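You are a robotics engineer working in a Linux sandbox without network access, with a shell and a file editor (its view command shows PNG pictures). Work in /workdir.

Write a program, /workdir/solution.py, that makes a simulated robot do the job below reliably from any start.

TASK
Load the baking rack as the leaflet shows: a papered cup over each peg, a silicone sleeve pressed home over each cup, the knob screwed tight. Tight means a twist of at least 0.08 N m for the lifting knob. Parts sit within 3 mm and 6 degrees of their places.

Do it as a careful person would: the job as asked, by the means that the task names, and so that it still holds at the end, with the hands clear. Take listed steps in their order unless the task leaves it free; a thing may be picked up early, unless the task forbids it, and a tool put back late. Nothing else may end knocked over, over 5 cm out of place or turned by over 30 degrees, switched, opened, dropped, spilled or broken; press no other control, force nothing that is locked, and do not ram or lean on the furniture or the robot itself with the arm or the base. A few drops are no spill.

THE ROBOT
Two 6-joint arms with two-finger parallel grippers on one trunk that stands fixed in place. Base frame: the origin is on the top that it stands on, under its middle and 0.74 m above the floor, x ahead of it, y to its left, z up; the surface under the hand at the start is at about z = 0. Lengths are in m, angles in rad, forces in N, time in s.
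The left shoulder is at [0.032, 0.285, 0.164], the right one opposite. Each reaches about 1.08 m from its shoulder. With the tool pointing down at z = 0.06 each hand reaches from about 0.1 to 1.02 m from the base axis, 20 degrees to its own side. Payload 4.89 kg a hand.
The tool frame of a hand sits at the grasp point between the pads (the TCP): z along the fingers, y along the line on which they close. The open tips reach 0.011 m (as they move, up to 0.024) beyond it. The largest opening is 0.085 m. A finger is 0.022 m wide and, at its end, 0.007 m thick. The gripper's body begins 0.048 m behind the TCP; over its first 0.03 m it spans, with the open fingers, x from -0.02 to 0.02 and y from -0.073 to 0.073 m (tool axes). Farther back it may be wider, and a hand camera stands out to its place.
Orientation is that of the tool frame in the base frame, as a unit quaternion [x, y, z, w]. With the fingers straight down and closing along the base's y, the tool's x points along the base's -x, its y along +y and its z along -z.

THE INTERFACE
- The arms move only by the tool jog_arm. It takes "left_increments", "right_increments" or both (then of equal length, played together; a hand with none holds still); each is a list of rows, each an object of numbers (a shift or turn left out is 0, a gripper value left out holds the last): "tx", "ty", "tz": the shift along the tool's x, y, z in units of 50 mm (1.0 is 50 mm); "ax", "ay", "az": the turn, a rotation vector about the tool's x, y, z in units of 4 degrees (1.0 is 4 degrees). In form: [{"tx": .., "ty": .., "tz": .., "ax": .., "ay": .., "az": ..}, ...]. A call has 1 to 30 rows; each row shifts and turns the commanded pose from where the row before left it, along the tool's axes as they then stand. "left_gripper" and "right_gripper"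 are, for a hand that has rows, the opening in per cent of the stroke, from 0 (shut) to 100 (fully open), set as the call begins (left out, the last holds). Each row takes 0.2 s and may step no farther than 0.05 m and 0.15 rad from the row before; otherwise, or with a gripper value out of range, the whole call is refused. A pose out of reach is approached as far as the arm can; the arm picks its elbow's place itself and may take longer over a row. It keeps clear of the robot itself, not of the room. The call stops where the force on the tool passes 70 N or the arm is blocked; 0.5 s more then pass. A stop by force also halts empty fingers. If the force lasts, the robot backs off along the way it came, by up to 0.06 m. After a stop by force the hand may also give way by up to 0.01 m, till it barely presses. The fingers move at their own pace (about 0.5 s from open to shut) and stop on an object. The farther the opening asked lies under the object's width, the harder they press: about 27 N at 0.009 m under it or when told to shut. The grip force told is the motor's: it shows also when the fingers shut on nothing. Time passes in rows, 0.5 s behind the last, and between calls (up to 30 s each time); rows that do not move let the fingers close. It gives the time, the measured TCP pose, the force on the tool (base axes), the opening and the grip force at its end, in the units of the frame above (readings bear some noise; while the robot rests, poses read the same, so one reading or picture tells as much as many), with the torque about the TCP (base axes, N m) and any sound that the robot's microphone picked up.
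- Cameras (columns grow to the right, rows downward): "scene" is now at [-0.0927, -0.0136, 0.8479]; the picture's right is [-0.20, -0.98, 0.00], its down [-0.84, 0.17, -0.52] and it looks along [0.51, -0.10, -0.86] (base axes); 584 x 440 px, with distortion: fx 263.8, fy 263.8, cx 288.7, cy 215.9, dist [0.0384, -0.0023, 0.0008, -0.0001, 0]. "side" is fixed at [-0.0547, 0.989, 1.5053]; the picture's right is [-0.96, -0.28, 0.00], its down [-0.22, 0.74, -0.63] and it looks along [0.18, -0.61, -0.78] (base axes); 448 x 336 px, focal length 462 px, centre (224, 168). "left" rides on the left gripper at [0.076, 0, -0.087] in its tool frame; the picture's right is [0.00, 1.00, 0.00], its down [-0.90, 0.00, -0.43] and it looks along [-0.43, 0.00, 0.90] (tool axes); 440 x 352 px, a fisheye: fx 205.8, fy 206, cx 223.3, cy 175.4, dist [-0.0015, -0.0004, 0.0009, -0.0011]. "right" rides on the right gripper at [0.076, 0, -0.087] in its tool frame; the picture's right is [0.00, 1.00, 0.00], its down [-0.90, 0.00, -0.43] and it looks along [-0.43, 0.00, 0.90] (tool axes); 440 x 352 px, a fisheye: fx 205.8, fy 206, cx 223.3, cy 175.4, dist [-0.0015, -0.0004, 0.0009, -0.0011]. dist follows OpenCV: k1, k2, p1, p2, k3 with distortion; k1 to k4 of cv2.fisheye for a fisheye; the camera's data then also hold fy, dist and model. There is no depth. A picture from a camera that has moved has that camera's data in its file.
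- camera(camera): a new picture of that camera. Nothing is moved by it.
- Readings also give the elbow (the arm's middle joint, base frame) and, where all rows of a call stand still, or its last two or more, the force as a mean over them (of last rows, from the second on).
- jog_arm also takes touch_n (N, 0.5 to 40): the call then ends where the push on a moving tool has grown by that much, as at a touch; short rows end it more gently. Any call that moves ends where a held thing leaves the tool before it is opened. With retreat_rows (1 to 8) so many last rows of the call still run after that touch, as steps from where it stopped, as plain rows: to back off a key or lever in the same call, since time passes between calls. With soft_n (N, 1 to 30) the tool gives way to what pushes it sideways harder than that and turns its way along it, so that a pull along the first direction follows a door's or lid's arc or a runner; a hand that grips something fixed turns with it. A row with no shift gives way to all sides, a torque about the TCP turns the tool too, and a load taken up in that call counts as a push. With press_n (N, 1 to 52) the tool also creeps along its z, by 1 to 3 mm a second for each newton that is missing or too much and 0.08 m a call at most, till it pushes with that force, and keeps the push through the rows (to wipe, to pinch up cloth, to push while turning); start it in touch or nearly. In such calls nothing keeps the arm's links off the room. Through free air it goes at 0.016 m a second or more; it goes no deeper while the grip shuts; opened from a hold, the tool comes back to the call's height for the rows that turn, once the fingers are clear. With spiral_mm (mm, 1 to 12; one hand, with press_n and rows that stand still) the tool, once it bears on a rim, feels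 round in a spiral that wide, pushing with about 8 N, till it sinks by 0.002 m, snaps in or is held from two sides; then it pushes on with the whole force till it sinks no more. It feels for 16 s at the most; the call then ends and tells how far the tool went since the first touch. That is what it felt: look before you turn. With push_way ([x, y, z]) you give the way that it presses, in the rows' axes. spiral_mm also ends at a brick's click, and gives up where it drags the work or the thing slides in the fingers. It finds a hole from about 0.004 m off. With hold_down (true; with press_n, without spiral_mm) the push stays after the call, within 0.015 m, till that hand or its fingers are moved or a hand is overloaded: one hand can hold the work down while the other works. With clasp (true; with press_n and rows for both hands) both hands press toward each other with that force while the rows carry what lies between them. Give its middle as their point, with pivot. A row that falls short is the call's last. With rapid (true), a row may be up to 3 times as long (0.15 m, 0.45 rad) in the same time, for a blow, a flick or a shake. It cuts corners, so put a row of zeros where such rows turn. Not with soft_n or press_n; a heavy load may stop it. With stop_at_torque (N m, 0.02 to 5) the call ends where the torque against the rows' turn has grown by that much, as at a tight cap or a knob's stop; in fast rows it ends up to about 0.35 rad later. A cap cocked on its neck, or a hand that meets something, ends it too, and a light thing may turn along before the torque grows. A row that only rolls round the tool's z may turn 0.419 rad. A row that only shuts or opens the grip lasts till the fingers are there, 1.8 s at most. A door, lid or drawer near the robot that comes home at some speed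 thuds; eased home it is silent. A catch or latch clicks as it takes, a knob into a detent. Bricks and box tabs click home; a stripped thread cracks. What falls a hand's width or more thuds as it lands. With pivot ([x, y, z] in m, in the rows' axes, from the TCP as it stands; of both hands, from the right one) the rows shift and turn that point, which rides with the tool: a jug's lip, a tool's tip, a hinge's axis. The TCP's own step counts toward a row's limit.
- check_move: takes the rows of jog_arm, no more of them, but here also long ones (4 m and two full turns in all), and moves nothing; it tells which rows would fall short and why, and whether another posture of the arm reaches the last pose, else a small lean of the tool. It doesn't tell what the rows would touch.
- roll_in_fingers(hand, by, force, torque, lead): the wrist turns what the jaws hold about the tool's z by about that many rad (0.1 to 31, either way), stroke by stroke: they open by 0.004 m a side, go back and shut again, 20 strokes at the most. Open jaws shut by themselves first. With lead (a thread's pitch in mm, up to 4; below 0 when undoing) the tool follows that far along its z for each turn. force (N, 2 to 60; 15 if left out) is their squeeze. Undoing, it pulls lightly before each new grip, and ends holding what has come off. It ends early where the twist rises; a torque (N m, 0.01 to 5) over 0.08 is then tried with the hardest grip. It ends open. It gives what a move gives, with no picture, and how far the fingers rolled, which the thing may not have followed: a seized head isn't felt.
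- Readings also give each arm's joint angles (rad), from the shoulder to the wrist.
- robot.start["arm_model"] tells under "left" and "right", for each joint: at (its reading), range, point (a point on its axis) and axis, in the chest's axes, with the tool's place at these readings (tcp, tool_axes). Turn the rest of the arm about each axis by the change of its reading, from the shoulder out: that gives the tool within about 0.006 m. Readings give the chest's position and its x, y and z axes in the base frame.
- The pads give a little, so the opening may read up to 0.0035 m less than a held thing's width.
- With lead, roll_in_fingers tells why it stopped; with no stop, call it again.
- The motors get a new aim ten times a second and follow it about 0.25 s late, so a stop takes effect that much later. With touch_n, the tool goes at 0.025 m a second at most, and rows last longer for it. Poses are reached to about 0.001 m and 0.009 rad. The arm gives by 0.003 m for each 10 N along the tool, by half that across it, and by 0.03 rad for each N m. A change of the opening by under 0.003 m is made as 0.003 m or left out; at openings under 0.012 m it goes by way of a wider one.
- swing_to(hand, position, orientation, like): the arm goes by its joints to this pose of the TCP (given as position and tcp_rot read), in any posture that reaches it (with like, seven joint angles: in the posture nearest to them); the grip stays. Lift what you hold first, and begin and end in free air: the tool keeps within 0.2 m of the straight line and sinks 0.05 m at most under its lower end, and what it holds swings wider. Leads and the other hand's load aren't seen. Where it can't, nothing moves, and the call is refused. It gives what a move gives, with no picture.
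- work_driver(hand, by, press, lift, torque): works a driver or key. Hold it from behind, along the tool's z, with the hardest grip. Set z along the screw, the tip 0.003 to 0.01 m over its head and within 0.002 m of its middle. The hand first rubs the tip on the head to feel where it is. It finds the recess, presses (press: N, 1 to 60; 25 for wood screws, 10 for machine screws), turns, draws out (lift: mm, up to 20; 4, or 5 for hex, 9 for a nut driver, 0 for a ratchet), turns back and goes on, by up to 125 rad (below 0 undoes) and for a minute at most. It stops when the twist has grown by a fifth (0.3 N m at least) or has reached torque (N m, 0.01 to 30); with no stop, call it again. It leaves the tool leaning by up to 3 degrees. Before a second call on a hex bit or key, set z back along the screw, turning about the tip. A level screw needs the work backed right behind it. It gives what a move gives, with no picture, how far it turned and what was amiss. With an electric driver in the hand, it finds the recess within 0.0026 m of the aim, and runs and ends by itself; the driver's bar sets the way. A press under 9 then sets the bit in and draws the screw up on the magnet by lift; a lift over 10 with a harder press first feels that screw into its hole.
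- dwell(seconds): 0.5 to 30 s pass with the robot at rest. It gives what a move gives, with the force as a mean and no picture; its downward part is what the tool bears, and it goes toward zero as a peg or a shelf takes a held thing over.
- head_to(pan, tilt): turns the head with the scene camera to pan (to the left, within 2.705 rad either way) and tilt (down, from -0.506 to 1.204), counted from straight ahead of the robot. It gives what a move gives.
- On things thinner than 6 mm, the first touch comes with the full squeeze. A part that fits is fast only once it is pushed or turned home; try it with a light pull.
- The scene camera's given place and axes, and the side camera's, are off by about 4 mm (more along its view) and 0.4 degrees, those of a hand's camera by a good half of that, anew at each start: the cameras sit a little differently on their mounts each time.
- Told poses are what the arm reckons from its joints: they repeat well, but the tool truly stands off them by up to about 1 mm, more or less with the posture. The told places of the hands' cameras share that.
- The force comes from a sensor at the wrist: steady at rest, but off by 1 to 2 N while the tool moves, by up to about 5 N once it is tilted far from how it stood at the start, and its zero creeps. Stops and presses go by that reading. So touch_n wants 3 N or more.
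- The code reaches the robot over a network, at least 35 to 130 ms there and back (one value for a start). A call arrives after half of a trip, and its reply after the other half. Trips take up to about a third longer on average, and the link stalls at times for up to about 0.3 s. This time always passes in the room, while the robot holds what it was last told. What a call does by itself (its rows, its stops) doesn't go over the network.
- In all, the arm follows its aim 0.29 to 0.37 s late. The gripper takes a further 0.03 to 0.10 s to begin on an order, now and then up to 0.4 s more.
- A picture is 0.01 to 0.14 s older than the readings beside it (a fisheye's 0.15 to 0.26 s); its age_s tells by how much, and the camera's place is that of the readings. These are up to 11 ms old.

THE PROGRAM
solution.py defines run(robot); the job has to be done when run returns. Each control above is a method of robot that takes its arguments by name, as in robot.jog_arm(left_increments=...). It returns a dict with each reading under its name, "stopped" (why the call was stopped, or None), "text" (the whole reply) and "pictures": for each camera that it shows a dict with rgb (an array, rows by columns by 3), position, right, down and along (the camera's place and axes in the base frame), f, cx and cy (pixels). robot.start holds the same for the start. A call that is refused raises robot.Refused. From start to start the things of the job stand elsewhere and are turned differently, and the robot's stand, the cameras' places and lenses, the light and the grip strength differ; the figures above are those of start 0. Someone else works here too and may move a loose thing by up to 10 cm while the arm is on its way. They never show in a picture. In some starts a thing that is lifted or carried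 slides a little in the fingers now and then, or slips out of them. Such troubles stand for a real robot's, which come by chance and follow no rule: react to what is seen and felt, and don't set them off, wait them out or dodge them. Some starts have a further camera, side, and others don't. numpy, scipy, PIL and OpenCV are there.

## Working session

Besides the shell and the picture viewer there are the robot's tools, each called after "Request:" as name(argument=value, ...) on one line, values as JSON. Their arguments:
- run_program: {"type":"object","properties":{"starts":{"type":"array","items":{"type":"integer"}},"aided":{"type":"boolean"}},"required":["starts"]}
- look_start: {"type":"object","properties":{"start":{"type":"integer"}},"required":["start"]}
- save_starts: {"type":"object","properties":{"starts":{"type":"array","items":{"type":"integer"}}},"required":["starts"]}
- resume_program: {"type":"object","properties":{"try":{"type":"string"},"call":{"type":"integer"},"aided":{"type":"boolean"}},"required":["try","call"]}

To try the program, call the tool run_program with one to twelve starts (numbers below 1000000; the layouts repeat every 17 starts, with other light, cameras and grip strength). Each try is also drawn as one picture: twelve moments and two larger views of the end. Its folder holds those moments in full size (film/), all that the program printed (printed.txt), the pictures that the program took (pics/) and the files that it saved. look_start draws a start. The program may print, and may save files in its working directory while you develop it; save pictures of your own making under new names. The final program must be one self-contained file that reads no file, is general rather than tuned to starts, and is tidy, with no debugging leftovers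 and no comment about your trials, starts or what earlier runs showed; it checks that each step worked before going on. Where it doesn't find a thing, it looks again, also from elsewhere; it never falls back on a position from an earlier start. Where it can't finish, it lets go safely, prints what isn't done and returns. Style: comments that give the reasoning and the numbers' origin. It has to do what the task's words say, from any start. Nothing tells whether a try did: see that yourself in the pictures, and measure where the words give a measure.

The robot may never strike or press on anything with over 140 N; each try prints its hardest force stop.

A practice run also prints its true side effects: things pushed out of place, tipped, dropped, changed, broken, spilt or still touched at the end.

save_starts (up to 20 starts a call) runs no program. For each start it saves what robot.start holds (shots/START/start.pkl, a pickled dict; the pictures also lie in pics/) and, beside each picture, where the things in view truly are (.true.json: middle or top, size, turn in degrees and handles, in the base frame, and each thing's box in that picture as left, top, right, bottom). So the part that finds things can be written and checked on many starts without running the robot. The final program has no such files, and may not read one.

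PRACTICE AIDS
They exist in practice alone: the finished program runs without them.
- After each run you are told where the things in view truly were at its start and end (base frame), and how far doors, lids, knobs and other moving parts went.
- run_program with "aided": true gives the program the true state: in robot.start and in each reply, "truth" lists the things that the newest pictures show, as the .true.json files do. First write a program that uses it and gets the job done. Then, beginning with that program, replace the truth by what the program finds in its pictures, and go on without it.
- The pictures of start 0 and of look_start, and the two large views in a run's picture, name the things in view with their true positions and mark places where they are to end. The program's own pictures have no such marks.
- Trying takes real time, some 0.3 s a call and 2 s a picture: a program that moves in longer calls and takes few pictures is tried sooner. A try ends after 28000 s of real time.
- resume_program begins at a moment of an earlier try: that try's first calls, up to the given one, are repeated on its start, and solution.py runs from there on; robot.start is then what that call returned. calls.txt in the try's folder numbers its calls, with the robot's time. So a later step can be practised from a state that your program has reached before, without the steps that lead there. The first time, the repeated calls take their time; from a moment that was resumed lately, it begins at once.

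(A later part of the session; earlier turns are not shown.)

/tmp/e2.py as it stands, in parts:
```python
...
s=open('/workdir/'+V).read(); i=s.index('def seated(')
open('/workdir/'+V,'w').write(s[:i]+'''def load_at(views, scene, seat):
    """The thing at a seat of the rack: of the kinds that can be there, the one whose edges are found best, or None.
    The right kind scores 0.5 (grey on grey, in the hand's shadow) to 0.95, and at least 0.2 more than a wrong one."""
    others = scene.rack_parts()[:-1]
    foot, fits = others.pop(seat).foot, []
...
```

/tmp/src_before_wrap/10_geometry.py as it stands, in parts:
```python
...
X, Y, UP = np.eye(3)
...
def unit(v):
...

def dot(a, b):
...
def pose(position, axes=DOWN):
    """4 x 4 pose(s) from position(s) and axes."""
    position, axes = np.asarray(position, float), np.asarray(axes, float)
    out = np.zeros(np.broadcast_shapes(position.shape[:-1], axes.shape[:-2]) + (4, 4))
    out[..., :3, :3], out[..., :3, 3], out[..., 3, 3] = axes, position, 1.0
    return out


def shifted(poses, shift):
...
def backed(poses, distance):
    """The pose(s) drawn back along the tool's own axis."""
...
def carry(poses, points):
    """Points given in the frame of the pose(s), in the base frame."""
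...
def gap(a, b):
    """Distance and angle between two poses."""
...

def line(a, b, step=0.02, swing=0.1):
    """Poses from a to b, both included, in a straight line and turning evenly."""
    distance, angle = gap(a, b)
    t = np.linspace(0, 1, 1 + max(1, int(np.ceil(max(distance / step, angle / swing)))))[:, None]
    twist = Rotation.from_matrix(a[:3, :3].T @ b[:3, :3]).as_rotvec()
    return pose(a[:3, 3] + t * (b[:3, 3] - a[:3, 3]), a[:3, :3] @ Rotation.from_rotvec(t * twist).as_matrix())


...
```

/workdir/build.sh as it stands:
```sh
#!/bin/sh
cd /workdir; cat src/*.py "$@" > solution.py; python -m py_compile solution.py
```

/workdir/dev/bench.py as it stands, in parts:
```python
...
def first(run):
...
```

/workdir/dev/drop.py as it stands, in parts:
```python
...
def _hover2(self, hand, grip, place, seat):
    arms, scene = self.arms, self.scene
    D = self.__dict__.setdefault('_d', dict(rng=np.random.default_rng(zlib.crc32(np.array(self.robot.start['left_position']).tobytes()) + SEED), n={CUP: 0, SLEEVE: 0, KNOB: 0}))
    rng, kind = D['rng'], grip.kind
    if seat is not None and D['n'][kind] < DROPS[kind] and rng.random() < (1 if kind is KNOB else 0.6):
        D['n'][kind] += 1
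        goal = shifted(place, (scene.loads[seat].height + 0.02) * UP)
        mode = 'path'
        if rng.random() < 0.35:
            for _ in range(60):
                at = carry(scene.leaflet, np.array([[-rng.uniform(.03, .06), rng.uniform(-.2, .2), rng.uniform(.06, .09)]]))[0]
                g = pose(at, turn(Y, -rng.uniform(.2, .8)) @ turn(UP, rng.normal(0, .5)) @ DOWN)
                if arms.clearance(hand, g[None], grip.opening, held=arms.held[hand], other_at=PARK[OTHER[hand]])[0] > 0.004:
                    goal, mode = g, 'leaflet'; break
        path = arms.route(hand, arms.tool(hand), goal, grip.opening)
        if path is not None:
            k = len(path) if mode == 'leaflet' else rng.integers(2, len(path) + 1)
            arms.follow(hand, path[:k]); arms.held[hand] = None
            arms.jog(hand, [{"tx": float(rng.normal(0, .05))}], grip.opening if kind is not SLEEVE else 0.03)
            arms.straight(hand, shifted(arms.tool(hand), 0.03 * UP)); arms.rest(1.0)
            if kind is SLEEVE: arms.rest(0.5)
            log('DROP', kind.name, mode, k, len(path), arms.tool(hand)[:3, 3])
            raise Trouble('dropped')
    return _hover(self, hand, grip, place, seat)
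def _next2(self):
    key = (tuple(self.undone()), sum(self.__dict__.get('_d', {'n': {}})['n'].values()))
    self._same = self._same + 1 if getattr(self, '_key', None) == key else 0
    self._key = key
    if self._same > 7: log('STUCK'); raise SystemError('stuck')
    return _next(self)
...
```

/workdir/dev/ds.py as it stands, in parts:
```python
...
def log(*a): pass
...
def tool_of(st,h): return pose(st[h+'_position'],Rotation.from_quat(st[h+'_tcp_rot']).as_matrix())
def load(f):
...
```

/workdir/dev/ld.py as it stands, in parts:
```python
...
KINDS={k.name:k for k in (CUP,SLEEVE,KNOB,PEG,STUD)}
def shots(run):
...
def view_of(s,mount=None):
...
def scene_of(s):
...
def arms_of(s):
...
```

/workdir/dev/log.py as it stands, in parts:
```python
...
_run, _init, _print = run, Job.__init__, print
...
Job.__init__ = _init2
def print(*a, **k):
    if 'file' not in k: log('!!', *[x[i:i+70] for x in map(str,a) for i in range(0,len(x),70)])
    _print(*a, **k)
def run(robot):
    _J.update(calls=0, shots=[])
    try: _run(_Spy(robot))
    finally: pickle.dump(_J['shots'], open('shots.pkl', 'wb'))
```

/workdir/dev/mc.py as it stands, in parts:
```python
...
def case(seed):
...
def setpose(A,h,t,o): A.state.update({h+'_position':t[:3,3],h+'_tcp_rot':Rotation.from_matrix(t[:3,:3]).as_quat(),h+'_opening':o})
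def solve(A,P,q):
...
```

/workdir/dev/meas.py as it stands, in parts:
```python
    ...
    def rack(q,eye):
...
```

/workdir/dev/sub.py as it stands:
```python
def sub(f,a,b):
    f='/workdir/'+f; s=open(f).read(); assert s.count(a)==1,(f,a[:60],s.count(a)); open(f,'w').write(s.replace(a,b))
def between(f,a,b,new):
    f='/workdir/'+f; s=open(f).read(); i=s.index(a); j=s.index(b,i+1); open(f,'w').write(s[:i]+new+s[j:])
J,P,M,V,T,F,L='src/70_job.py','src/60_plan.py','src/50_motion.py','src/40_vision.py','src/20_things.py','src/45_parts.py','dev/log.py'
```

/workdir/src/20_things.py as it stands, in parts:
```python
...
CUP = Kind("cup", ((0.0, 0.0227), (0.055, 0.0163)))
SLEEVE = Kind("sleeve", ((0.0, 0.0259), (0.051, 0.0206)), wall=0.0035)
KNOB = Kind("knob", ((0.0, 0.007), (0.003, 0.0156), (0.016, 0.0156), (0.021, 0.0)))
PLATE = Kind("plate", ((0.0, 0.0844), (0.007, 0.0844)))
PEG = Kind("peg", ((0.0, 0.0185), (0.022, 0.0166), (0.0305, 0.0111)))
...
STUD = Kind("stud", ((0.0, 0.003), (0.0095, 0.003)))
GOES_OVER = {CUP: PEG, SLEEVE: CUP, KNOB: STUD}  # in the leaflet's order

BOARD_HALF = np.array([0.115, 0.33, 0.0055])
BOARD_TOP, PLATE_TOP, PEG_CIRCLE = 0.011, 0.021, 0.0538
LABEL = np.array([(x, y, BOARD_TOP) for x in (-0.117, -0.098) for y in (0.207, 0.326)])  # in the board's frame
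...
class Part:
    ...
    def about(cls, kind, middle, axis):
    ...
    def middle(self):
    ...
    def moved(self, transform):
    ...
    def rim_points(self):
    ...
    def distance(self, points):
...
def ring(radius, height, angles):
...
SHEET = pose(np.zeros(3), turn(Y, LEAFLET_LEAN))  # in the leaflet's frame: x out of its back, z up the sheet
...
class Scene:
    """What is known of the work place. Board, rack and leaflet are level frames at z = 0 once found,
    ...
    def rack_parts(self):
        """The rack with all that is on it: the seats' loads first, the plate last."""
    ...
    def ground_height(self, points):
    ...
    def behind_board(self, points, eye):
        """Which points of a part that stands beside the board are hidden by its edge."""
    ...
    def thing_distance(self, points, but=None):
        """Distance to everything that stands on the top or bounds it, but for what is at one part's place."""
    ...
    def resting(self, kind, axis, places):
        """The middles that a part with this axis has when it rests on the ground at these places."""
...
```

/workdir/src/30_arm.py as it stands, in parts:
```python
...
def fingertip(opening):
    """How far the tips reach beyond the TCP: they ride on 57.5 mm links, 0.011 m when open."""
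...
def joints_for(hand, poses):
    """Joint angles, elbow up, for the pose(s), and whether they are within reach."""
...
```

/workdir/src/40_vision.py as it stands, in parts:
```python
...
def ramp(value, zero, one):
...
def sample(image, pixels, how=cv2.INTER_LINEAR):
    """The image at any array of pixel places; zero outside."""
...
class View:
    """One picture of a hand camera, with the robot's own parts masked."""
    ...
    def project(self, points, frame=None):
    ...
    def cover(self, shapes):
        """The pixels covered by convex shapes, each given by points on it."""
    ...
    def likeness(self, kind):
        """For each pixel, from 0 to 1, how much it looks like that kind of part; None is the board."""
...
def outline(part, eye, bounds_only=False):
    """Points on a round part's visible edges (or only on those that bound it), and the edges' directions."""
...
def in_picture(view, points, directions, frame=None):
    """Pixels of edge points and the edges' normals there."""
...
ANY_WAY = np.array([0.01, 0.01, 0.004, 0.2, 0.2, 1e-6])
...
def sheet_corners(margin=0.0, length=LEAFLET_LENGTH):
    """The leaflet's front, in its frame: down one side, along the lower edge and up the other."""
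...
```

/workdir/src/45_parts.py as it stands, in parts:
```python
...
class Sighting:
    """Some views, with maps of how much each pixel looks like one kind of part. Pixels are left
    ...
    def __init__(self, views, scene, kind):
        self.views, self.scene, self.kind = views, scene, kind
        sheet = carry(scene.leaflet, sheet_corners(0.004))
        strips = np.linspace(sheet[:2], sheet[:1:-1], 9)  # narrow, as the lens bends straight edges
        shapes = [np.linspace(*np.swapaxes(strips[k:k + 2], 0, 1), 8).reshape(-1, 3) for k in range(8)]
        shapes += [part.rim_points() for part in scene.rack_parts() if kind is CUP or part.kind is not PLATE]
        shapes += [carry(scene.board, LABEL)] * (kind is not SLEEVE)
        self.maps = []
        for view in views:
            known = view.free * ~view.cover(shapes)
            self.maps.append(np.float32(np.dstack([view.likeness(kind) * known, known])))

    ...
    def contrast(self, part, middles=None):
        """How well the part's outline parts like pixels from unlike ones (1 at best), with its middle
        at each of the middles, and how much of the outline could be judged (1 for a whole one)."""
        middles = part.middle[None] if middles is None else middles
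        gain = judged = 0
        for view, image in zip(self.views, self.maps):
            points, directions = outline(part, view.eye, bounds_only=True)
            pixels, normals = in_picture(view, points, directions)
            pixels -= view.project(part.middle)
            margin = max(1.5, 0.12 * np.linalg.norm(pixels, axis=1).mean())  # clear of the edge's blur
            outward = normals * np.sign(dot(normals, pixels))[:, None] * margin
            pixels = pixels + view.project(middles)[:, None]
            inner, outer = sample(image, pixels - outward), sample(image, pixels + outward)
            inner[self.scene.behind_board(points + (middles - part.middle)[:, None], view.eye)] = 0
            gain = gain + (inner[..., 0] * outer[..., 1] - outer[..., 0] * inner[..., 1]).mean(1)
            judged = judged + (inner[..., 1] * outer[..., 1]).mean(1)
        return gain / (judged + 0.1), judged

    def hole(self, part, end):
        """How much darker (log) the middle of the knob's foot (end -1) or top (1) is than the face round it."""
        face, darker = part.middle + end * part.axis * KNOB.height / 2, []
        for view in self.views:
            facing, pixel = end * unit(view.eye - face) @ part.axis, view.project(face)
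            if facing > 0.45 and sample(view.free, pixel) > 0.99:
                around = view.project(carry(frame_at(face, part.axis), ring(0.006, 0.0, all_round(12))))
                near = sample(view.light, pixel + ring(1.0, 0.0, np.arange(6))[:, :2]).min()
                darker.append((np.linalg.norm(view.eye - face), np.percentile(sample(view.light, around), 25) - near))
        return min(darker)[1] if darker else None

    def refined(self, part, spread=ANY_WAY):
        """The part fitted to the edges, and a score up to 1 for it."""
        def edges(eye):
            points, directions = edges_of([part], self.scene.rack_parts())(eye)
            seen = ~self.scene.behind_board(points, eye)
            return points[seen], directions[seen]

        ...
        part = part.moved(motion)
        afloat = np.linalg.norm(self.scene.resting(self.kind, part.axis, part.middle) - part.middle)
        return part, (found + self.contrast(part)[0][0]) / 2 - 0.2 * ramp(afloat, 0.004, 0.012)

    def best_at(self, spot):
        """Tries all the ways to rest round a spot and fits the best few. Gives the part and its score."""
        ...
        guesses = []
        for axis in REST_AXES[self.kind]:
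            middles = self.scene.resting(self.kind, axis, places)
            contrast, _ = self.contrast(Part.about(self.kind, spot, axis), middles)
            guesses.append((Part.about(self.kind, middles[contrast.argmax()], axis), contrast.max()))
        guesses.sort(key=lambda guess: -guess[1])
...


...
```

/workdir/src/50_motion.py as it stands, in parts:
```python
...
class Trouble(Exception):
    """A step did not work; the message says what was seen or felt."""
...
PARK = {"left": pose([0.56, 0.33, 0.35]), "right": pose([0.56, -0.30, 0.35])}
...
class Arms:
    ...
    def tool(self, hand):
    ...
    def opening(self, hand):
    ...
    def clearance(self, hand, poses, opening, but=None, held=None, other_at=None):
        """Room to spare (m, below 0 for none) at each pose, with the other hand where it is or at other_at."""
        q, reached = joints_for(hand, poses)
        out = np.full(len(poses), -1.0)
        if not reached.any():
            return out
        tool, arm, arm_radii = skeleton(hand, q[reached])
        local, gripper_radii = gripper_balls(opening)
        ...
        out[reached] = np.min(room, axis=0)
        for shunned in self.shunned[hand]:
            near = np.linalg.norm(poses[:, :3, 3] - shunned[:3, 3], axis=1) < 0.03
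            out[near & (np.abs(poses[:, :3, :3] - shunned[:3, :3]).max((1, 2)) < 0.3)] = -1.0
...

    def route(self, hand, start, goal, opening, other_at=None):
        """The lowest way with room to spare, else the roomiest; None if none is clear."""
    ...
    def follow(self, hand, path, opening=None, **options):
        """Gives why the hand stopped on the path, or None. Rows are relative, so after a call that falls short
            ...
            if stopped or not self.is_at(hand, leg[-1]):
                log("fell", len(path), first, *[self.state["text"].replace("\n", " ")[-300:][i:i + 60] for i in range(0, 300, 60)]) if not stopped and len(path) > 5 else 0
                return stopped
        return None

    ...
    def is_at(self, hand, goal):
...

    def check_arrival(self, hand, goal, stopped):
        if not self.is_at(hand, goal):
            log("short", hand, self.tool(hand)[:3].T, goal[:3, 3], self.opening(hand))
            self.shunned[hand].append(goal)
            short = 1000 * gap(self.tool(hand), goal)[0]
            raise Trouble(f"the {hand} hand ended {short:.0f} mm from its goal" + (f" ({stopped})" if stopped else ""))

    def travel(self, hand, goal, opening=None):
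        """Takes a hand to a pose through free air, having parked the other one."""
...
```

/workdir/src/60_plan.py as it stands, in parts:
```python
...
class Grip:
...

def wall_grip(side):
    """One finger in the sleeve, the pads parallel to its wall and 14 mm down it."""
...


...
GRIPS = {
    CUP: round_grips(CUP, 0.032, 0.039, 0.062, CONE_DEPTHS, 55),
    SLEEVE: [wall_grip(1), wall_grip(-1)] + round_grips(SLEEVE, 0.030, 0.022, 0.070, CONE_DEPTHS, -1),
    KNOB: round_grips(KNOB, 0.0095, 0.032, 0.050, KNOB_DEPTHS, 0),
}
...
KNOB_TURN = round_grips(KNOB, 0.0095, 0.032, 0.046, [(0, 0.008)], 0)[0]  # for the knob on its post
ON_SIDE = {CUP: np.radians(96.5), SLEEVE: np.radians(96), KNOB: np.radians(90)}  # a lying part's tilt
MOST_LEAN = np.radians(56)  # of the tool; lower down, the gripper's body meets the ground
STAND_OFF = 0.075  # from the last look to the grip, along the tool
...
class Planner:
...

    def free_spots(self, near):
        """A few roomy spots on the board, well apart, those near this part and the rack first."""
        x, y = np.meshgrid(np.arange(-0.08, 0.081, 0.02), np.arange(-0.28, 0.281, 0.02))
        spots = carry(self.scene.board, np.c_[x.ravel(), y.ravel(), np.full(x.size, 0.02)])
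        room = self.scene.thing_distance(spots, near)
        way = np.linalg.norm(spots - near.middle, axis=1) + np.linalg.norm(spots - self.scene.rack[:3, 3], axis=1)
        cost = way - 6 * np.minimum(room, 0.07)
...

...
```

```bash
cd /workdir && grep -v "load_at\|fit_rack" runs/029_start401/log.txt | grep -B14 -m1 -A3 "no clear way" | cut -c1-420; for r in 402 404 405; do echo == $r; tac runs/029_start$r/log.txt | sed '/DROP/q' | tac | grep -v "load_at\|fit_rack" | head -12 | cut -c1-200; done; grep -h fell runs/029*/log.txt | cut -c1-400
```

```text
187s c105 p24 grip left cup 30 0.0391 None
197s c110 p24 DROP cup leaflet 18 18 [0.4734 -0.0336 0.1148]
197s c110 p24 !! Mishap: dropped.
228s c132 p31 parts True [<knob [249, -115, 21] 0d> <sleeve [171, -199, 31] 15d> <sleeve [457, -134, 26] 0d> <sleeve [386, -319, 26] 0d> <sleeve [259, -306, 26] 0d> <cup [485, -28, 24] 90d>]
242s c138 p33 close <cup [477, -23, 16] 96d> 0.8091 [0.8649] [0.8368]
249s c141 p34 close <cup [477, -23, 19] 92d> 0.7404 [0.5854] [0.7337]
256s c144 p35 close <cup [479, -24, 27] 63d> 0.7103 [0.8782] [0.7458]
256s c144 p35 plan right 30 2
262s c147 p35 grip right cup 30 0.0365 None
272s c152 p36 held 0.2664 [0.006 0 -0.0046] 9.511 <cup [273, 14, 99] 0d>
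276s c154 p36 lower 0.0172 True [-1.4 -0.4 1.4]
281s c158 p37 held 0.5377 [-0.0025 0.0002 0.0039] 13.61 <cup [371, -89, 79] 0d>
286s c161 p37 lower 0.0075 True [-0.9 -0.1 0.4]
288s c163 p37 !! Mishap: the cup stuck 17 mm over its seat.
288s c163 p37 !! Mishap: no clear way for the right hand.
288s c163 p37 !! Mishap: no clear way for the right hand.
288s c163 p37 !! Mishap: no clear way for the right hand.
288s c163 p37 !! Mishap: no clear way for the right hand.
== 402
1214s c660 p135 DROP knob path 15 39 [0.3542 -0.1412 0.3007]
1214s c660 p135 !! Mishap: dropped.
1241s c682 p142 parts True [<knob [422, 92, 16] 91d>]
1253s c688 p144 close <knob [424, 92, 15] 90d> 0.6579 [0.5095] [0.1328]
1253s c688 p144 plan left 135 None
1259s c691 p144 grip left knob 135 0.0321 None
1266s c695 p145 held 0.7061 [-0.0018 -0.0003 0.0011] 0 <knob [341, 91, 67] 90d>
1273s c698 p145 lower 0.0004 True [-0.6 -1.5 2.5]
1283s c706 p147 close <knob [356, 78, 27] 90d> 0 [0] [1]
1283s c706 p147 !! Mishap: the knob is not where it was seen.
1313s c728 p154 parts True [<knob [405, 89, 17] 91d>]
1313s c728 p154 !! Mishap: no loose knob is within reach.
== 404
932s c533 p113 DROP knob leaflet 21 21 [0.47 0.2391 0.1199]
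932s c533 p113 !! Mishap: dropped.
967s c555 p120 parts True [<knob [510, 240, 15] 143d>]
978s c561 p122 close <knob [508, 242, 17] 34d> 0.4651 [0.1472] [0.4292]
978s c561 p122 !! Mishap: the knob is not where it was seen.
1008s c583 p129 parts True [<knob [508, 239, 16] 41d>]
1028s c590 p131 close <knob [510, 240, 15] 142d> 0.6564 [0.5344] [0.6289]
1035s c593 p132 close <knob [510, 240, 16] 20d> 0.4768 [0.127] [0.4068]
1035s c593 p132 !! Mishap: the knob is not where it was seen.
1065s c615 p139 parts True [<knob [507, 239, 17] 42d>]
1085s c622 p141 close <knob [510, 240, 14] 18d> 0.6317 [0.5703] [0.625]
1091s c625 p142 close <knob [510, 240, 14] 145d> 0.4924 [0.0088] [0.5319]
== 405
315s c147 p38 DROP cup path 11 14 [0.358 0.0743 0.1949]
315s c147 p38 !! Mishap: dropped.
343s c169 p45 parts False [<knob [271, -316, 21] 0d> <sleeve [448, -129, 32] 16d> <sleeve [310, -176, 37] 0d> <sleeve [451, -222, 32] 17d> <sleeve [174, -259, 32] 16d> <cup [159, 208, 19] 96d> <cup [4
384s c186 p50 parts False [<knob [271, -315, 21] 0d> <sleeve [309, -176, 37] 0d> <sleeve [174, -259, 32] 16d> <sleeve [448, -129, 31] 16d> <sleeve [451, -222, 32] 16d> <cup [158, 208, 20] 96d> <cup [4
444s c211 p58 parts True [<sleeve [174, -258, 32] 16d> <sleeve [448, -129, 32] 16d> <knob [271, -315, 21] 0d> <sleeve [451, -222, 32] 16d> <sleeve [310, -175, 37] 0d> <cup [158, 208, 20] 96d> <cup [49
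478s c218 p60 close <cup [495, 40, 35] 54d> 0.7152 [0.6651] [0.5827]
486s c221 p61 close <cup [496, 40, 35] 50d> 0.7094 [0.7517] [0.5614]
486s c221 p61 plan left 96 None
492s c224 p61 grip left cup 96 0.0395 None
498s c228 p62 held 0.5656 [-0.0025 0.0001 0.0004] 3.777 <cup [390, 141, 71] 96d>
504s c231 p62 lower 0.0017 True [0.4 0.2 0.1]
515s c239 p64 close <cup [389, 139, 31] 94d> 0.7915 [0.8193] [0.5715]
```

```bash
cd /workdir && python - <<'E'
exec(open('/workdir/dev/ld.py').read())
S=shots('029_start401'); s=S[-1]; t=tool_of(s['state'],'right'); print(t[:3].round(3))
for name,p in (('hover',t),('down',shifted(t,-.033*UP)),('back',backed(shifted(t,-.033*UP),.075))):
    q,ok=joints_for('right',p); print(name,q.round(2),ok)
E
cat > dev/mc2.py <<'E'
exec(open('/workdir/dev/mc.py').read().split("if __name__")[0])
import multiprocessing as mp, collections
def case2(seed):
    c=case(seed)
    if not c: return None
    name,_,A,P,q=c; sc=A.scene; sc.loose.remove(q); rng=np.random.default_rng(seed+9999); kind=q.kind
    if rng.random()<.25 and kind is not KNOB and MORE_KNOBS:
        kind=KNOB; sc.loose=[]; sc.loads=[SLEEVE]*4+[STUD]
    mode=rng.choice(['up','side','inv'],p=[.15,.75,.1]); yaw=rng.uniform(0,2*np.pi)
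    axis={'up':UP,'side':ring(np.sin(ON_SIDE[kind]),np.cos(ON_SIDE[kind]),yaw),'inv':-UP}[mode]
    y=rng.uniform(-.2,.2); bare=Scene(); bare.board,bare.leaflet=sc.board,sc.leaflet
    for x in np.arange(0,-.06,-.001):
        q=Part.about(kind,sc.resting(kind,axis,carry(sc.leaflet,np.array([[x,y,0]]))[0]),axis)
        pts=q.rim_points(); loc=carry(np.linalg.inv(sc.leaflet@SHEET),pts)
        if loc[:,0].max()<-.0005: break
    g=sc.ground_height(pts)
    if g.min()!=g.max() or any(o.distance(pts).min()<.003 for o in sc.loose+sc.rack_parts()): return None
    sc.loose.append(q); m=q.middle.copy(); r,h=solve(A,P,q)
    return seed,kind.name,str(mode),int(np.degrees(np.arcsin(axis@sc.leaflet[:3,0]))),r,h,m[:2].round(2)
MORE_KNOBS=True
if __name__=='__main__':
    R=[r for r in mp.Pool(2).map(case2,range(int(sys.argv[1]),int(sys.argv[2])),1) if r]
    print(sorted(collections.Counter((r[1],r[2],r[4]) for r in R).items()))
    for k in ('cup','sleeve','knob'): print(k,'fail yaws',sorted((r[3],r[4][:9]) if r[4]!='NOPLAN' else (r[3],) for r in R if r[1]==k and r[2]=='side' and r[4]!='ok'))
    pickle.dump(R,open('/tmp/mc2.pkl','wb'))
E
time OMP_NUM_THREADS=1 python dev/mc2.py 0 200
```

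```text
[[-0.613 -0.704  0.359  0.366]
 [-0.609  0.71   0.354 -0.095]
 [-0.504 -0.001 -0.863  0.097]]
hover [ 0.4  -0.01  2.58  3.07  1.39 -0.33] True
down [ 0.4   0.13  2.61  3.24  1.39 -0.33] True
back [ 0.35 -0.25  2.63  2.88  1.36 -0.38] True
[(('cup', 'inv', 'ok'), 6), (('cup', 'side', 'NOPLAN'), 8), (('cup', 'side', 'ok'), 38), (('cup', 'up', 'ok'), 11), (('knob', 'inv', 'ok'), 6), (('knob', 'side', 'NOPLAN'), 20), (('knob', 'side', 'ok'), 25), (('knob', 'up', 'ok'), 13), (('sleeve', 'inv', 'ok'), 9), (('sleeve', 'side', 'ok'), 42), (('sleeve', 'up', 'ok'), 9)]
cup fail yaws [(5,), (8,), (10,), (11,), (17,), (18,), (28,), (28,)]
sleeve fail yaws []
knob fail yaws [(-24,), (-23,), (-23,), (-15,), (-11,), (-6,), (-4,), (-3,), (-1,), (0,), (2,), (10,), (11,), (12,), (18,), (19,), (19,), (21,), (25,), (28,)]
real	1m4.826s
user	2m6.161s
sys	0m0.906s
```

```bash
cd /workdir && cat runs/029_start401/calls.txt | tail -8; python - <<'E'
exec(open('/workdir/dev/mc.py').read().split("if __name__")[0])
S=shots('029_start401'); s=S[-1]; s=dict(s,state=dict(s['state'])); t=tool_of(s['state'],'right'); A=arms_of(s)
print([(p.kind.name,p.middle.round(3)) for p in A.scene.loose], tool_of(s['state'],'left')[:3,3])
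low=shifted(t,-.0325*UP); A.scene.loose.append(Part(CUP,*s['held'][1:]).moved(low)); st=backed(low,.075); setpose(A,'right',st,.062)
print(st[:3,3],A.clearance('right',st[None],.085))
for goal in (pose([.34,-.33,.3]),pose([.3,-.1,.28]),PARK['right']):
    r=A.route('right',st,goal,.085); print(None if r is None else A.clearance('right',r,.085).round(3))
E
```

```text
157 280.9 s dwell
158 281.0 s camera
159 282.2 s jog_arm
160 284.7 s jog_arm
161 286.1 s jog_arm
162 287.2 s jog_arm
163 288.2 s jog_arm
164 319.1 s jog_arm
[('knob', array([ 0.249, -0.115,  0.021])), ('sleeve', array([ 0.171, -0.199,  0.031])), ('sleeve', array([ 0.457, -0.134,  0.026])), ('sleeve', array([ 0.386, -0.319,  0.026])), ('sleeve', array([ 0.259, -0.306,  0.026]))] [0.5602 0.329  0.3498]
[ 0.3388 -0.1214  0.129 ] [0.0275]
[0.028 0.03  0.034 0.039 0.046 0.055 0.051 0.041 0.032 0.026]
[0.028 0.025 0.022 0.018 0.014 0.011 0.007 0.003]
[0.028 0.035 0.04  0.046 0.05  0.054 0.058 0.06  0.063 0.064 0.055 0.038]
```

```bash
cd /workdir && cat > solution.py <<'E'
import pickle
def run(robot):
    s={k:v for k,v in robot.start.items() if k not in('pictures','arm_model')}
    pickle.dump(s,open('state.pkl','wb')); print(s['text'][:900])
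E
```

```text
(no output)
```

Request:
resume_program(try="029_start401", call=163, aided=true)

```text
start 401: the program ran to its end; ended at 288 s after 0 calls; force stops 0; side effects: none; picture: runs/030_start401/film.png
truly, at the start (base frame, m): papered shot cup middle [0.41, 0.215, 0.039], turned -102.0 degrees; papered shot cup middle [0.38, 0.303, 0.039], turned -93.0 degrees; papered shot cup middle [0.358, -0.078, 0.039], turned 110.0 degrees; papered shot cup middle [0.169, 0.231, 0.032], turned 151.0 degrees; silicone sleeve middle [0.17, -0.199, 0.031], turned -40.0 degrees; silicone sleeve middle [0.258, -0.307, 0.026], turned -178.0 degrees; silicone sleeve middle [0.456, -0.134, 0.026], turned 78.0 degrees; silicone sleeve middle [0.385, -0.319, 0.026], turned 77.0 degrees; lifting knob middle [0.248, -0.116, 0.022], turned -118.0 degrees; baking rack leaflet middle [0.613, 0.047, 0.133], turned -91.0 degrees; baking rack middle [0.31, 0.05, 0.061], turned -90.0 degrees; baking work board middle [0.31, 0.05, 0.006], turned -90.0 degrees
truly, at the end (base frame, m): papered shot cup middle [0.348, 0.088, 0.048], turned -42.0 degrees; papered shot cup middle [0.272, 0.089, 0.048], turned 146.0 degrees; papered shot cup middle [0.349, 0.012, 0.048], turned -175.0 degrees; papered shot cup middle [0.367, -0.093, 0.039], turned 45.0 degrees; silicone sleeve middle [0.17, -0.199, 0.031], turned -40.0 degrees; silicone sleeve middle [0.258, -0.307, 0.026], turned -178.0 degrees; silicone sleeve middle [0.456, -0.134, 0.026], turned 78.0 degrees; silicone sleeve middle [0.385, -0.319, 0.026], turned 77.0 degrees; lifting knob middle [0.248, -0.116, 0.022], turned -118.0 degrees; baking rack middle [0.31, 0.05, 0.061], turned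 -90.0 degrees; baking work board middle [0.31, 0.05, 0.006], turned -90.0 degrees; baking rack leaflet middle [0.613, 0.047, 0.133], turned -91.0 degrees
time: 288.2
left_position: [0.5601, 0.329, 0.35]
left_tcp_rot: [0.003, 1.0, 0.002, -0.001]
left_contact_force: [0.0, 0.5, 0.9]
left_torque: [-0.09, -0.01, 0.02]
left_opening: 0.0851
left_grip_force: 0.1
left_joint angles: [-0.086, -0.002, 0.0, 1.564, 1.56, 1.574, -0.093]
left_elbow: [0.06, 0.413, 0.5891]
right_position: [0.3526, -0.1069, 0.0648]
right_tcp_rot: [-0.353, 0.858, 0.141, 0.344]
right_contact_force: [-0.8, -0.6, -0.7]
right_torque: [0.1, -0.13, -0.09]
right_opening: 0.0619
right_grip_force: 0.1
right_joint angles: [0.307, 0.323, 0.0, 2.784, 3.814, 1.251, -0.356]
right_elbow: [0.1871, -0.373, 0.5671]
right hand out of reach, approached as far as the arm can: row 1 (row 1: the arm would meet the robot's body; short by 0.014 m and 0.0 rad)
right joints allow a turn about the tool's z of: [3.316, -2.618]
chest position: [0.0002, -0.0, 0.164]
chest axes: [[1.0, 0.0, 0.0], [0.0, 1.0
```

```bash
cd /workdir && python - <<'E'
exec(open('dev/sub.py').read()); G='src/10_geometry.py'
sub(G,'''def line(a, b, step''','''def near(poses, other):
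    """Which poses are much the same as another: within 3 cm and about 0.3 rad."""
    offset = np.abs(poses - other)
    return (np.linalg.norm(offset[:, :3, 3], axis=1) < 0.03) & (offset[:, :3, :3].max((1, 2)) < 0.3)


def line(a, b, step''')
sub(M,'''        q, reached = joints_for(hand, poses)
        out = np.full''','''        q, reached = joints_for(hand, poses)
        for shunned in self.shunned[hand]:
            reached &= ~near(poses, shunned)
        reached |= near(poses, self.tool(hand))  # wherever the hand has got to, it has to be able to leave
        out = np.full''')
between(M,'        for shunned in self.shunned[hand]:\n            near =','        return out\n\n    def route','')
between(M,'    def check_arrival','    def travel','''    def give_up(self, hand, goal, why):
        if goal is not PARK[hand]:
            self.shunned[hand].append(goal)
        raise Trouble(why)

    def check_arrival(self, hand, goal, stopped):
        if not self.is_at(hand, goal):
            log("short", hand, self.tool(hand)[:3].T, goal[:3, 3], self.opening(hand))
            short, why = 1000 * gap(self.tool(hand), goal)[0], f" ({stopped})" if stopped else ""
            self.give_up(hand, goal, f"the {hand} hand ended {short:.0f} mm from its goal{why}")

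''')
sub(M,'''            self.shunned[hand].append(goal)
            raise Trouble(f"no clear way for the {hand} hand")''','''            self.give_up(hand, goal, f"no clear way for the {hand} hand")''')
sub(F,'''                near = sample(view.light, pixel + ring(1.0, 0.0, np.arange(6))[:, :2]).min()
                darker.append((np.linalg.norm(view.eye - face), np.percentile(sample(view.light, around), 25) - near))''','''                pit = sample(view.light, pixel + ring(1.0, 0.0, np.arange(6))[:, :2]).min()
                darker.append((np.linalg.norm(view.eye - face), np.percentile(sample(view.light, around), 25) - pit))''')
sub(P,'''    def free_spots(self, near):
        """A few roomy spots on the board, well apart, those near this part and the rack first."""''','''    def free_spots(self, part):
        """A few roomy spots on the board, well apart, those near this part and the rack first."""''')
sub(P,'thing_distance(spots, near)','thing_distance(spots, part)'); sub(P,'spots - near.middle','spots - part.middle')
sub(P,'''def wall_grip(side):''','''def end_grips(kind):
    """From end to end, for a part that lies so close along something that no finger fits beside it."""
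    on_axis = [pose(kind.height / 2 * UP, np.c_[side * Y, side * UP, X]) for side in (1, -1)]
    width = kind.height
    return [Grip(kind, backed(tips, fingertip(width) - 0.005), width, width + 0.015, False) for tips in on_axis]


def wall_grip(side):''')
sub(P,'CONE_DEPTHS, 55),','CONE_DEPTHS, 55) + end_grips(CUP),'); sub(P,'KNOB_DEPTHS, 0),','KNOB_DEPTHS, 0) + end_grips(KNOB),')
sub(M,'''self.state["text"].replace("\\n", " ")[-300:][i:i + 60] for i in range(0, 300, 60)]''','''" ".join(l for l in self.state["text"].split("\\n") if "reach" in l)[40:][i:i + 60] for i in range(0, 180, 60)]''')
E
cat > dev/kset.py <<'E'
exec(open('/workdir/dev/ld.py').read())
import re,os
f='/tmp/kset.pkl'; out=pickle.load(open(f,'rb')) if os.path.exists(f) else []; have={o['run'] for o in out}
for d in sorted(glob.glob('runs/01[4-9]_*')+glob.glob('runs/0[2-9]*')):
    run=os.path.basename(d)
    if run in have or not os.path.exists(d+'/shots.pkl') or run=='018_start55': continue
    S=shots(run); cnt={}
    for l in open(d+'/log.txt'):
        m=re.search(r'p(\d+) close <(\w+) \[(.*?)\]',l)
        if not m: continue
        n=int(m[1]); mid=np.array(eval(m[3]))/1000; T=[t for t in S[n-1]['truth'] or [] if t['name'].endswith(m[2]) and np.linalg.norm(t['centre']-mid)<.025]
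        if not T or S[n-2]['cam']!=S[n-1]['cam']: continue
        t=T[0]; near_leaf=carry(np.linalg.inv(S[n-1]['leaflet']),np.array([t['centre']]))[0,0]>-.045
        if m[2]!='knob' and not near_leaf and t['tilt']<30: continue
        key=tuple(t['centre']); cnt[key]=cnt.get(key,0)+1
        if cnt[key]<=3: out.append(dict(run=run,n=n,kind=m[2],shots=S[n-2:n],spot=mid,t=t,leaf=near_leaf))
pickle.dump(out,open(f,'wb'))
import collections; print(collections.Counter((o['kind'],bool(o['leaf']),int(o['t']['tilt']//30*30)) for o in out))
E
OMP_NUM_THREADS=1 python dev/kset.py & OMP_NUM_THREADS=1 python dev/mc2.py 0 200; wait
```

```text
Counter({('knob', False, 0): 95, ('cup', False, 90): 95, ('knob', False, 90): 14, ('cup', True, 90): 10, ('knob', False, 180): 7, ('knob', True, 90): 7, ('sleeve', True, 0): 6, ('cup', True, 0): 5, ('cup', True, 60): 3, ('sleeve', False, 90): 3, ('knob', True, 120): 3, ('knob', False, 60): 2, ('cup', True, 30): 2, ('sleeve', True, 60): 1, ('knob', True, 180): 1})
[(('cup', 'inv', 'ok'), 6), (('cup', 'side', 'ok'), 46), (('cup', 'up', 'ok'), 11), (('knob', 'inv', 'ok'), 6), (('knob', 'side', 'ok'), 45), (('knob', 'up', 'ok'), 13), (('sleeve', 'inv', 'ok'), 9), (('sleeve', 'side', 'ok'), 42), (('sleeve', 'up', 'ok'), 9)]
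cup fail yaws []
sleeve fail yaws []
knob fail yaws []
```

```bash
cd /workdir && cat > dev/kb.py <<'E'
exec(open('/workdir/dev/ld.py').read())
import multiprocessing as mp
cv2.setNumThreads(1)
D=[o for o in pickle.load(open('/tmp/kset.pkl','rb')) if o['kind']==sys.argv[1]]
D=[o for i,o in enumerate(D) if o['leaf'] or 30<o['t']['tilt']!=97 and (sys.argv[1]=='knob' or i%4==0) or i%3==0]
exec(open('/workdir/dev/kvar.py').read())
def one(a):
    o,var=D[a[0]],a[1]; VAR[var](); vs=[view_of(s) for s in o['shots']]; sc=scene_of(o['shots'][1]); kind=KINDS[o['kind']]
    p,s=Sighting(vs,sc,kind).best_at(np.array(o['t']['centre'])+[.002,-.001,0]); st,j=Sighting(vs[1:],sc,kind).contrast(p); tl=np.degrees(p.tilt)
    return s,st[0],j[0],np.linalg.norm(p.middle-o['t']['centre'])*1000,tl,o['t']['tilt'],o['leaf'],o['run'][:3]+o['run'][9:],o['n']
for var in sys.argv[2:]:
    R=mp.Pool(2).map(one,[(i,var) for i in range(len(D))],1); a=np.array([r[:7] for r in R]); e=abs(a[:,4]-a[:,5]); ef=np.minimum(e,abs(180-a[:,4]-a[:,5])); lf=a[:,6]>0
    print(var,len(R),'score min/10/50',np.percentile(a[:,0],[0,10,50]).round(2),'leaf',np.median(a[lf,0]).round(2),'still min/10',np.percentile(a[a[:,2]>.3,1],[0,10]).round(2),'pos50/90/max',np.percentile(a[:,3],[50,90,100]).round(1),'tilt>12: %d (flips aside %d)'%((e>12).sum(),(ef>12).sum()))
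    print('   ',*[f"{r[7]}:{r[8]} {r[4]:.0f}/{r[5]} s{r[0]:.2f};" for r,x in zip(R,e) if x>12])
E
cat > dev/kvar.py <<'E'
_like,_init,_ref,_con=View.likeness,Sighting.__init__,Sighting.refined,Sighting.contrast
def setv(hi=.55,lo=.25,margin=0,steady=0,grad=0):
    def like(self,kind):
        if kind is KNOB:
            r=cv2.morphologyEx(self.light,cv2.MORPH_CLOSE,np.ones((61,61),np.uint8)); return (1-self.green)*ramp(r-self.light,lo,hi)
        return _like(self,kind)
    View.likeness=like
    def init(self,views,scene,kind):
        self.views,self.scene,self.kind=views,scene,kind
        sheet=carry(scene.leaflet,sheet_corners(0.004))
        if kind is not CUP and margin: sheet[1:3]+=margin*unit(sheet[0]-sheet[1])
        strips=np.linspace(sheet[:2],sheet[:1:-1],9)
        shapes=[np.linspace(*np.swapaxes(strips[k:k+2],0,1),8).reshape(-1,3) for k in range(8)]
        shapes+=[part.rim_points() for part in scene.rack_parts() if kind is CUP or part.kind is not PLATE]
        shapes+=[carry(scene.board,LABEL)]*(kind is not SLEEVE)
        self.maps=[]
        for view in views:
            known=view.free*~view.cover(shapes); self.maps.append(np.float32(np.dstack([view.likeness(kind)*known,known])))
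    Sighting.__init__=init
    def con(self,part,middles=None):
        if not(grad and self.kind is KNOB): return _con(self,part,middles)
        middles=part.middle[None] if middles is None else middles; gain=judged=0
        for view,image in zip(self.views,self.maps):
            points,directions=outline(part,view.eye,bounds_only=True); pixels,normals=in_picture(view,points,directions); pixels-=view.project(part.middle)
            m=max(1.5,0.12*np.linalg.norm(pixels,axis=1).mean()); outward=normals*np.sign(dot(normals,pixels))[:,None]*m
            pixels=pixels+view.project(middles)[:,None]; inner,outer=sample(image,pixels-outward),sample(image,pixels+outward)
            inner[self.scene.behind_board(points+(middles-part.middle)[:,None],view.eye)]=0
            d=np.clip((sample(view.light,pixels+outward)-sample(view.light,pixels-outward))/grad,-1,1); w=inner[...,1]*outer[...,1]
            gain=gain+(d*inner[...,0]*outer[...,1]).mean(1); judged=judged+w.mean(1)
        return gain/(judged+.1),judged
    def pen(self,part,middles):
        flat=np.ptp(self.scene.ground_height(middles[:,None]+(part.rim_points()-part.middle)),axis=1)==0
        return steady*flat*(min(abs(part.tilt-t) for t in (0,np.pi/2+(self.kind is not KNOB)*.11,np.pi))>np.radians(12))
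    def con2(self,part,middles=None):
        c,j=con(self,part,middles); return (c if middles is None else c-pen(self,part,middles)),j
    Sighting.contrast=con2
    def ref(self,part,spread=ANY_WAY):
        p,s=_ref(self,part,spread); return p,s-pen(self,p,p.middle[None])[0]
    Sighting.refined=ref
class V_(dict):
    def __missing__(s,k): return lambda: eval(f'setv({k})')
VAR=V_()
E
time OMP_NUM_THREADS=1 python dev/kb.py knob "" "margin=.03" "margin=.03,steady=.06" "margin=.03,steady=.06,hi=.9" "margin=.03,steady=.06,grad=.4" "margin=.03,grad=.4" "margin=.03,steady=.06,grad=.6"
```

```text
 63 score min/10/50 [0.47 0.56 0.73] leaf 0.52 still min/10 [0.06 0.44] pos50/90/max [1.3 2.7 6. ] tilt>12: 7 (flips aside 7)
    01543:70 28/90 s0.64; 01668:67 17/0 s0.64; 0281001:102 14/90 s0.50; 0281001:111 16/90 s0.47; 0281001:112 16/90 s0.52; 029402:163 20/90 s0.50; 029402:164 24/90 s0.58;
margin=.03 63 score min/10/50 [0.48 0.59 0.73] leaf 0.58 still min/10 [0.36 0.44] pos50/90/max [1.3 2.6 6. ] tilt>12: 6 (flips aside 6)
    01543:70 28/90 s0.64; 01668:67 17/0 s0.64; 0281001:111 60/90 s0.52; 0281001:112 16/90 s0.48; 029402:163 20/90 s0.50; 029402:164 24/90 s0.57;
margin=.03,steady=.06 63 score min/10/50 [0.42 0.58 0.73] leaf 0.58 still min/10 [0.36 0.47] pos50/90/max [1.3 2.2 6. ] tilt>12: 4 (flips aside 4)
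    01543:70 0/90 s0.65; 01665:54 26/0 s0.60; 01668:67 17/0 s0.64; 0281001:112 16/90 s0.42;
margin=.03,steady=.06,hi=.9 63 score min/10/50 [0.56 0.65 0.76] leaf 0.65 still min/10 [0.5  0.58] pos50/90/max [1.3 2.2 5.2] tilt>12: 2 (flips aside 2)
    01665:54 26/0 s0.67; 01668:67 17/0 s0.71;
margin=.03,steady=.06,grad=.4 63 score min/10/50 [0.62 0.76 0.86] leaf 0.75 still min/10 [0.67 0.84] pos50/90/max [1.3 2.2 5.2] tilt>12: 2 (flips aside 2)
    01665:54 26/0 s0.78; 01668:67 17/0 s0.83;
margin=.03,grad=.4 63 score min/10/50 [0.63 0.78 0.86] leaf 0.81 still min/10 [0.67 0.84] pos50/90/max [1.3 2.2 5.2] tilt>12: 3 (flips aside 3)
    01665:54 26/0 s0.78; 01668:67 17/0 s0.83; 0281001:111 60/90 s0.63;
margin=.03,steady=.06,grad=.6 63 score min/10/50 [0.6  0.73 0.85] leaf 0.73 still min/10 [0.62 0.77] pos50/90/max [1.3 2.2 5.2] tilt>12: 1 (flips aside 1)
    01668:67 17/0 s0.80;
real	0m49.495s
user	1m31.698s
sys	0m4.175s
```

```bash
cd /workdir && time OMP_NUM_THREADS=1 python dev/kb.py cup "" "steady=.06" "steady=.12";  OMP_NUM_THREADS=1 python dev/kb.py sleeve "" "margin=.03,steady=.06"; python - <<'E'
exec(open('/workdir/dev/ld.py').read())
D=[o for o in pickle.load(open('/tmp/kset.pkl','rb')) if o['kind']=='cup' and o['leaf'] and o['t']['tilt']>20]
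ims=[]
for o in D[:12]:
    v=view_of(o['shots'][1]); c=v.project(np.array(o['t']['centre'])).astype(int); lo=np.clip(c-55,0,[330,242]); im=cv2.resize(v.rgb[lo[1]:lo[1]+110,lo[0]:lo[0]+110,::-1],None,fx=2,fy=2,interpolation=cv2.INTER_CUBIC)
    cv2.putText(im,f"{o['run'][:3]}{o['run'][9:]}:{o['n']} t{o['t']['tilt']}",(3,14),0,.45,(0,0,255),1); ims.append(im)
cv2.imwrite('v/a.png',np.vstack([np.hstack(ims[:6]),np.hstack(ims[6:])]))
E
```

```text
 72 score min/10/50 [0.55 0.62 0.73] leaf 0.75 still min/10 [0.4  0.49] pos50/90/max [ 1.6  4.  11.8] tilt>12: 2 (flips aside 2)
    01540:28 64/96 s0.63; 01857:25 61/96 s0.60;
steady=.06 72 score min/10/50 [0.54 0.6  0.72] leaf 0.72 still min/10 [0.4  0.49] pos50/90/max [ 1.6  3.6 11.8] tilt>12: 1 (flips aside 1)
    01857:25 61/96 s0.54;
steady=.12 72 score min/10/50 [0.55 0.6  0.72] leaf 0.69 still min/10 [0.4  0.49] pos50/90/max [ 1.6  4.  11.6] tilt>12: 2 (flips aside 2)
    01540:28 62/96 s0.61; 01857:25 59/96 s0.60;
 9 score min/10/50 [0.81 0.82 0.88] leaf 0.87 still min/10 [0.48 0.54] pos50/90/max [1.6 2.  2.3] tilt>12: 0 (flips aside 0)
   
margin=.03,steady=.06 9 score min/10/50 [0.76 0.81 0.88] leaf 0.87 still min/10 [0.48 0.61] pos50/90/max [1.6 2.  2.3] tilt>12: 0 (flips aside 0)
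   
real	0m31.605s
user	0m59.019s
sys	0m2.093s
```

View /workdir/v/a.png

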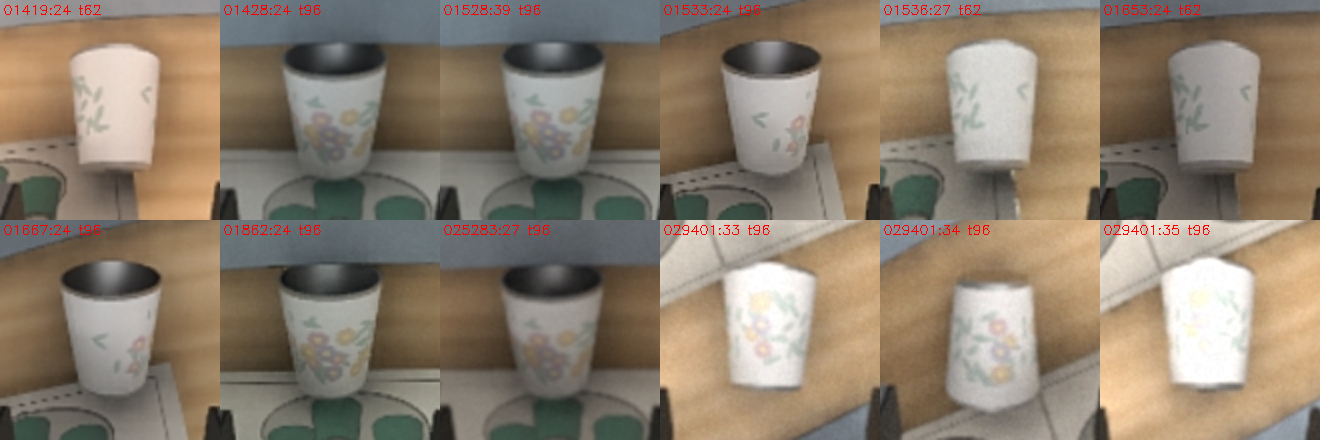

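```bash
cd /workdir && python - <<'E'
exec(open('dev/sub.py').read())
sub(P,'''ON_SIDE = {CUP: np.radians(96.5), SLEEVE: np.radians(96), KNOB: np.radians(90)}  # a lying part's tilt
''','')
sub(T,'''GOES_OVER = {CUP: PEG, SLEEVE: CUP, KNOB: STUD}  # in the leaflet's order
''','''GOES_OVER = {CUP: PEG, SLEEVE: CUP, KNOB: STUD}  # in the leaflet's order
ON_SIDE = {CUP: np.radians(96.5), SLEEVE: np.radians(96), KNOB: np.radians(90)}  # a lying part's tilt
''')
sub(F,'''        strips = np.linspace(sheet[:2]''','''        if kind is not CUP:  # the sheet's lower margin is blank
            sheet[1:3] += 0.03 * unit(sheet[0] - sheet[1])
        strips = np.linspace(sheet[:2]''')
sub(F,'''            gain = gain + (inner[..., 0] * outer[..., 1] - outer[..., 0] * inner[..., 1]).mean(1)
''','''            if self.kind is KNOB:  # a deep shadow passes for the knob in the map, but is still lighter than it
                lighter = sample(view.light, pixels + outward) - sample(view.light, pixels - outward)
                step = inner[..., 0] * outer[..., 1] * np.clip(lighter / 0.5, -1, 1)
            else:
                step = inner[..., 0] * outer[..., 1] - outer[..., 0] * inner[..., 1]
            gain = gain + step.mean(1)
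''')
sub(F,'''    def refined(self, part''','''    def askew(self, part, middles):
        """A small handicap, at each of the middles, for a tilt that flat ground alone would not hold."""
        ground = self.scene.ground_height(middles[:, None] + (part.rim_points() - part.middle))
        off = min(abs(part.tilt - tilt) for tilt in (0.0, ON_SIDE[self.kind], np.pi))
        return 0.06 * (np.ptp(ground, axis=1) == 0) * (off > np.radians(12))

    def refined(self, part''')
sub(F,'''        return part, (found + self.contrast(part)[0][0]) / 2 - 0.2 * ramp(afloat, 0.004, 0.012)''',
'''        unlikely = 0.2 * ramp(afloat, 0.004, 0.012) + self.askew(part, part.middle[None])[0]
        return part, (found + self.contrast(part)[0][0]) / 2 - unlikely''')
sub(F,'''            middles = self.scene.resting(self.kind, axis, places)
            contrast, _ = self.contrast(Part.about(self.kind, spot, axis), middles)
''','''            part, middles = Part.about(self.kind, spot, axis), self.scene.resting(self.kind, axis, places)
            contrast = self.contrast(part, middles)[0] - self.askew(part, middles)
''')
E
cat > dev/kvar.py <<'E'
VAR={'':lambda:0}
E
export OMP_NUM_THREADS=1; python dev/kb.py knob ""; time python dev/bench.py
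```

```text
 63 score min/10/50 [0.62 0.75 0.86] leaf 0.74 still min/10 [0.66 0.8 ] pos50/90/max [1.3 2.2 5.2] tilt>12: 1 (flips aside 1)
    01668:67 17/0 s0.81;
45 runs 10.997080696953667 s; err mm pct50/90/99 [1.1091 1.8466 3.9483]
 low 0.00 err 1000.0 sleeve 018_start51 [0.33, -0.36]
 low 0.47 err 5.0 cup 025_start267 [0.26, 0.42]
 low 0.53 err 1.6 cup 025_start283 [0.4, 0.1]
 low 0.55 err 4.0 cup 016_start57 [0.11, 0.19]
 low 0.55 err 1.9 sleeve 016_start54 [0.24, -0.28]
 low 0.56 err 1.3 sleeve 018_start61 [0.26, -0.31]
 low 0.60 err 3.7 sleeve 018_start68 [0.33, -0.36]
 low 0.60 err 3.3 sleeve 016_start68 [0.33, -0.36]
 low 0.61 err 1.8 sleeve 015_start34 [0.33, -0.36]
 low 0.62 err 1.0 cup 018_start62 [0.4, 0.1]
 phantom 0.55 knob 016_start65 [0.19, 0.21]
 phantom 0.55 knob 018_start65 [0.19, 0.21]
 phantom 0.54 knob 016_start72 [0.32, 0.33]
 phantom 0.54 knob 025_start235 [0.19, 0.21]
 phantom 0.53 knob 015_start28 [0.38, 0.11]
 phantom 0.51 knob 015_start38 [0.32, 0.34]
real	4m30.658s
user	8m20.614s
sys	0m2.042s
```

```bash
cd /workdir && python - <<'E'
exec(open('dev/sub.py').read())
sub('dev/drop.py','''            arms.follow(hand, path[:k])''','''            while kind is KNOB and k > 2 and (np.linalg.norm(path[k - 1, :2, 3] - scene.rack[:2, 3]) < .085 or path[k - 1, 2, 3] > .2): k -= 1
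            arms.follow(hand, path[:k])''')
sub('dev/drop.py','if self._same > 7','if self._same > 6')
sub('dev/drop.py',"def run(robot):","def print(*a, **k):\n    if 'file' in k: _print(*a, **k)\n    else:\n        log('!!', *[x[i:i+70] for x in map(str,a) for i in range(0,len(x),70)])\n        if not a[0].startswith('Mishap'): _print(*a)\ndef run(robot):")
E
./build.sh dev/log.py dev/drop.py && echo ok
```

```text
ok
```

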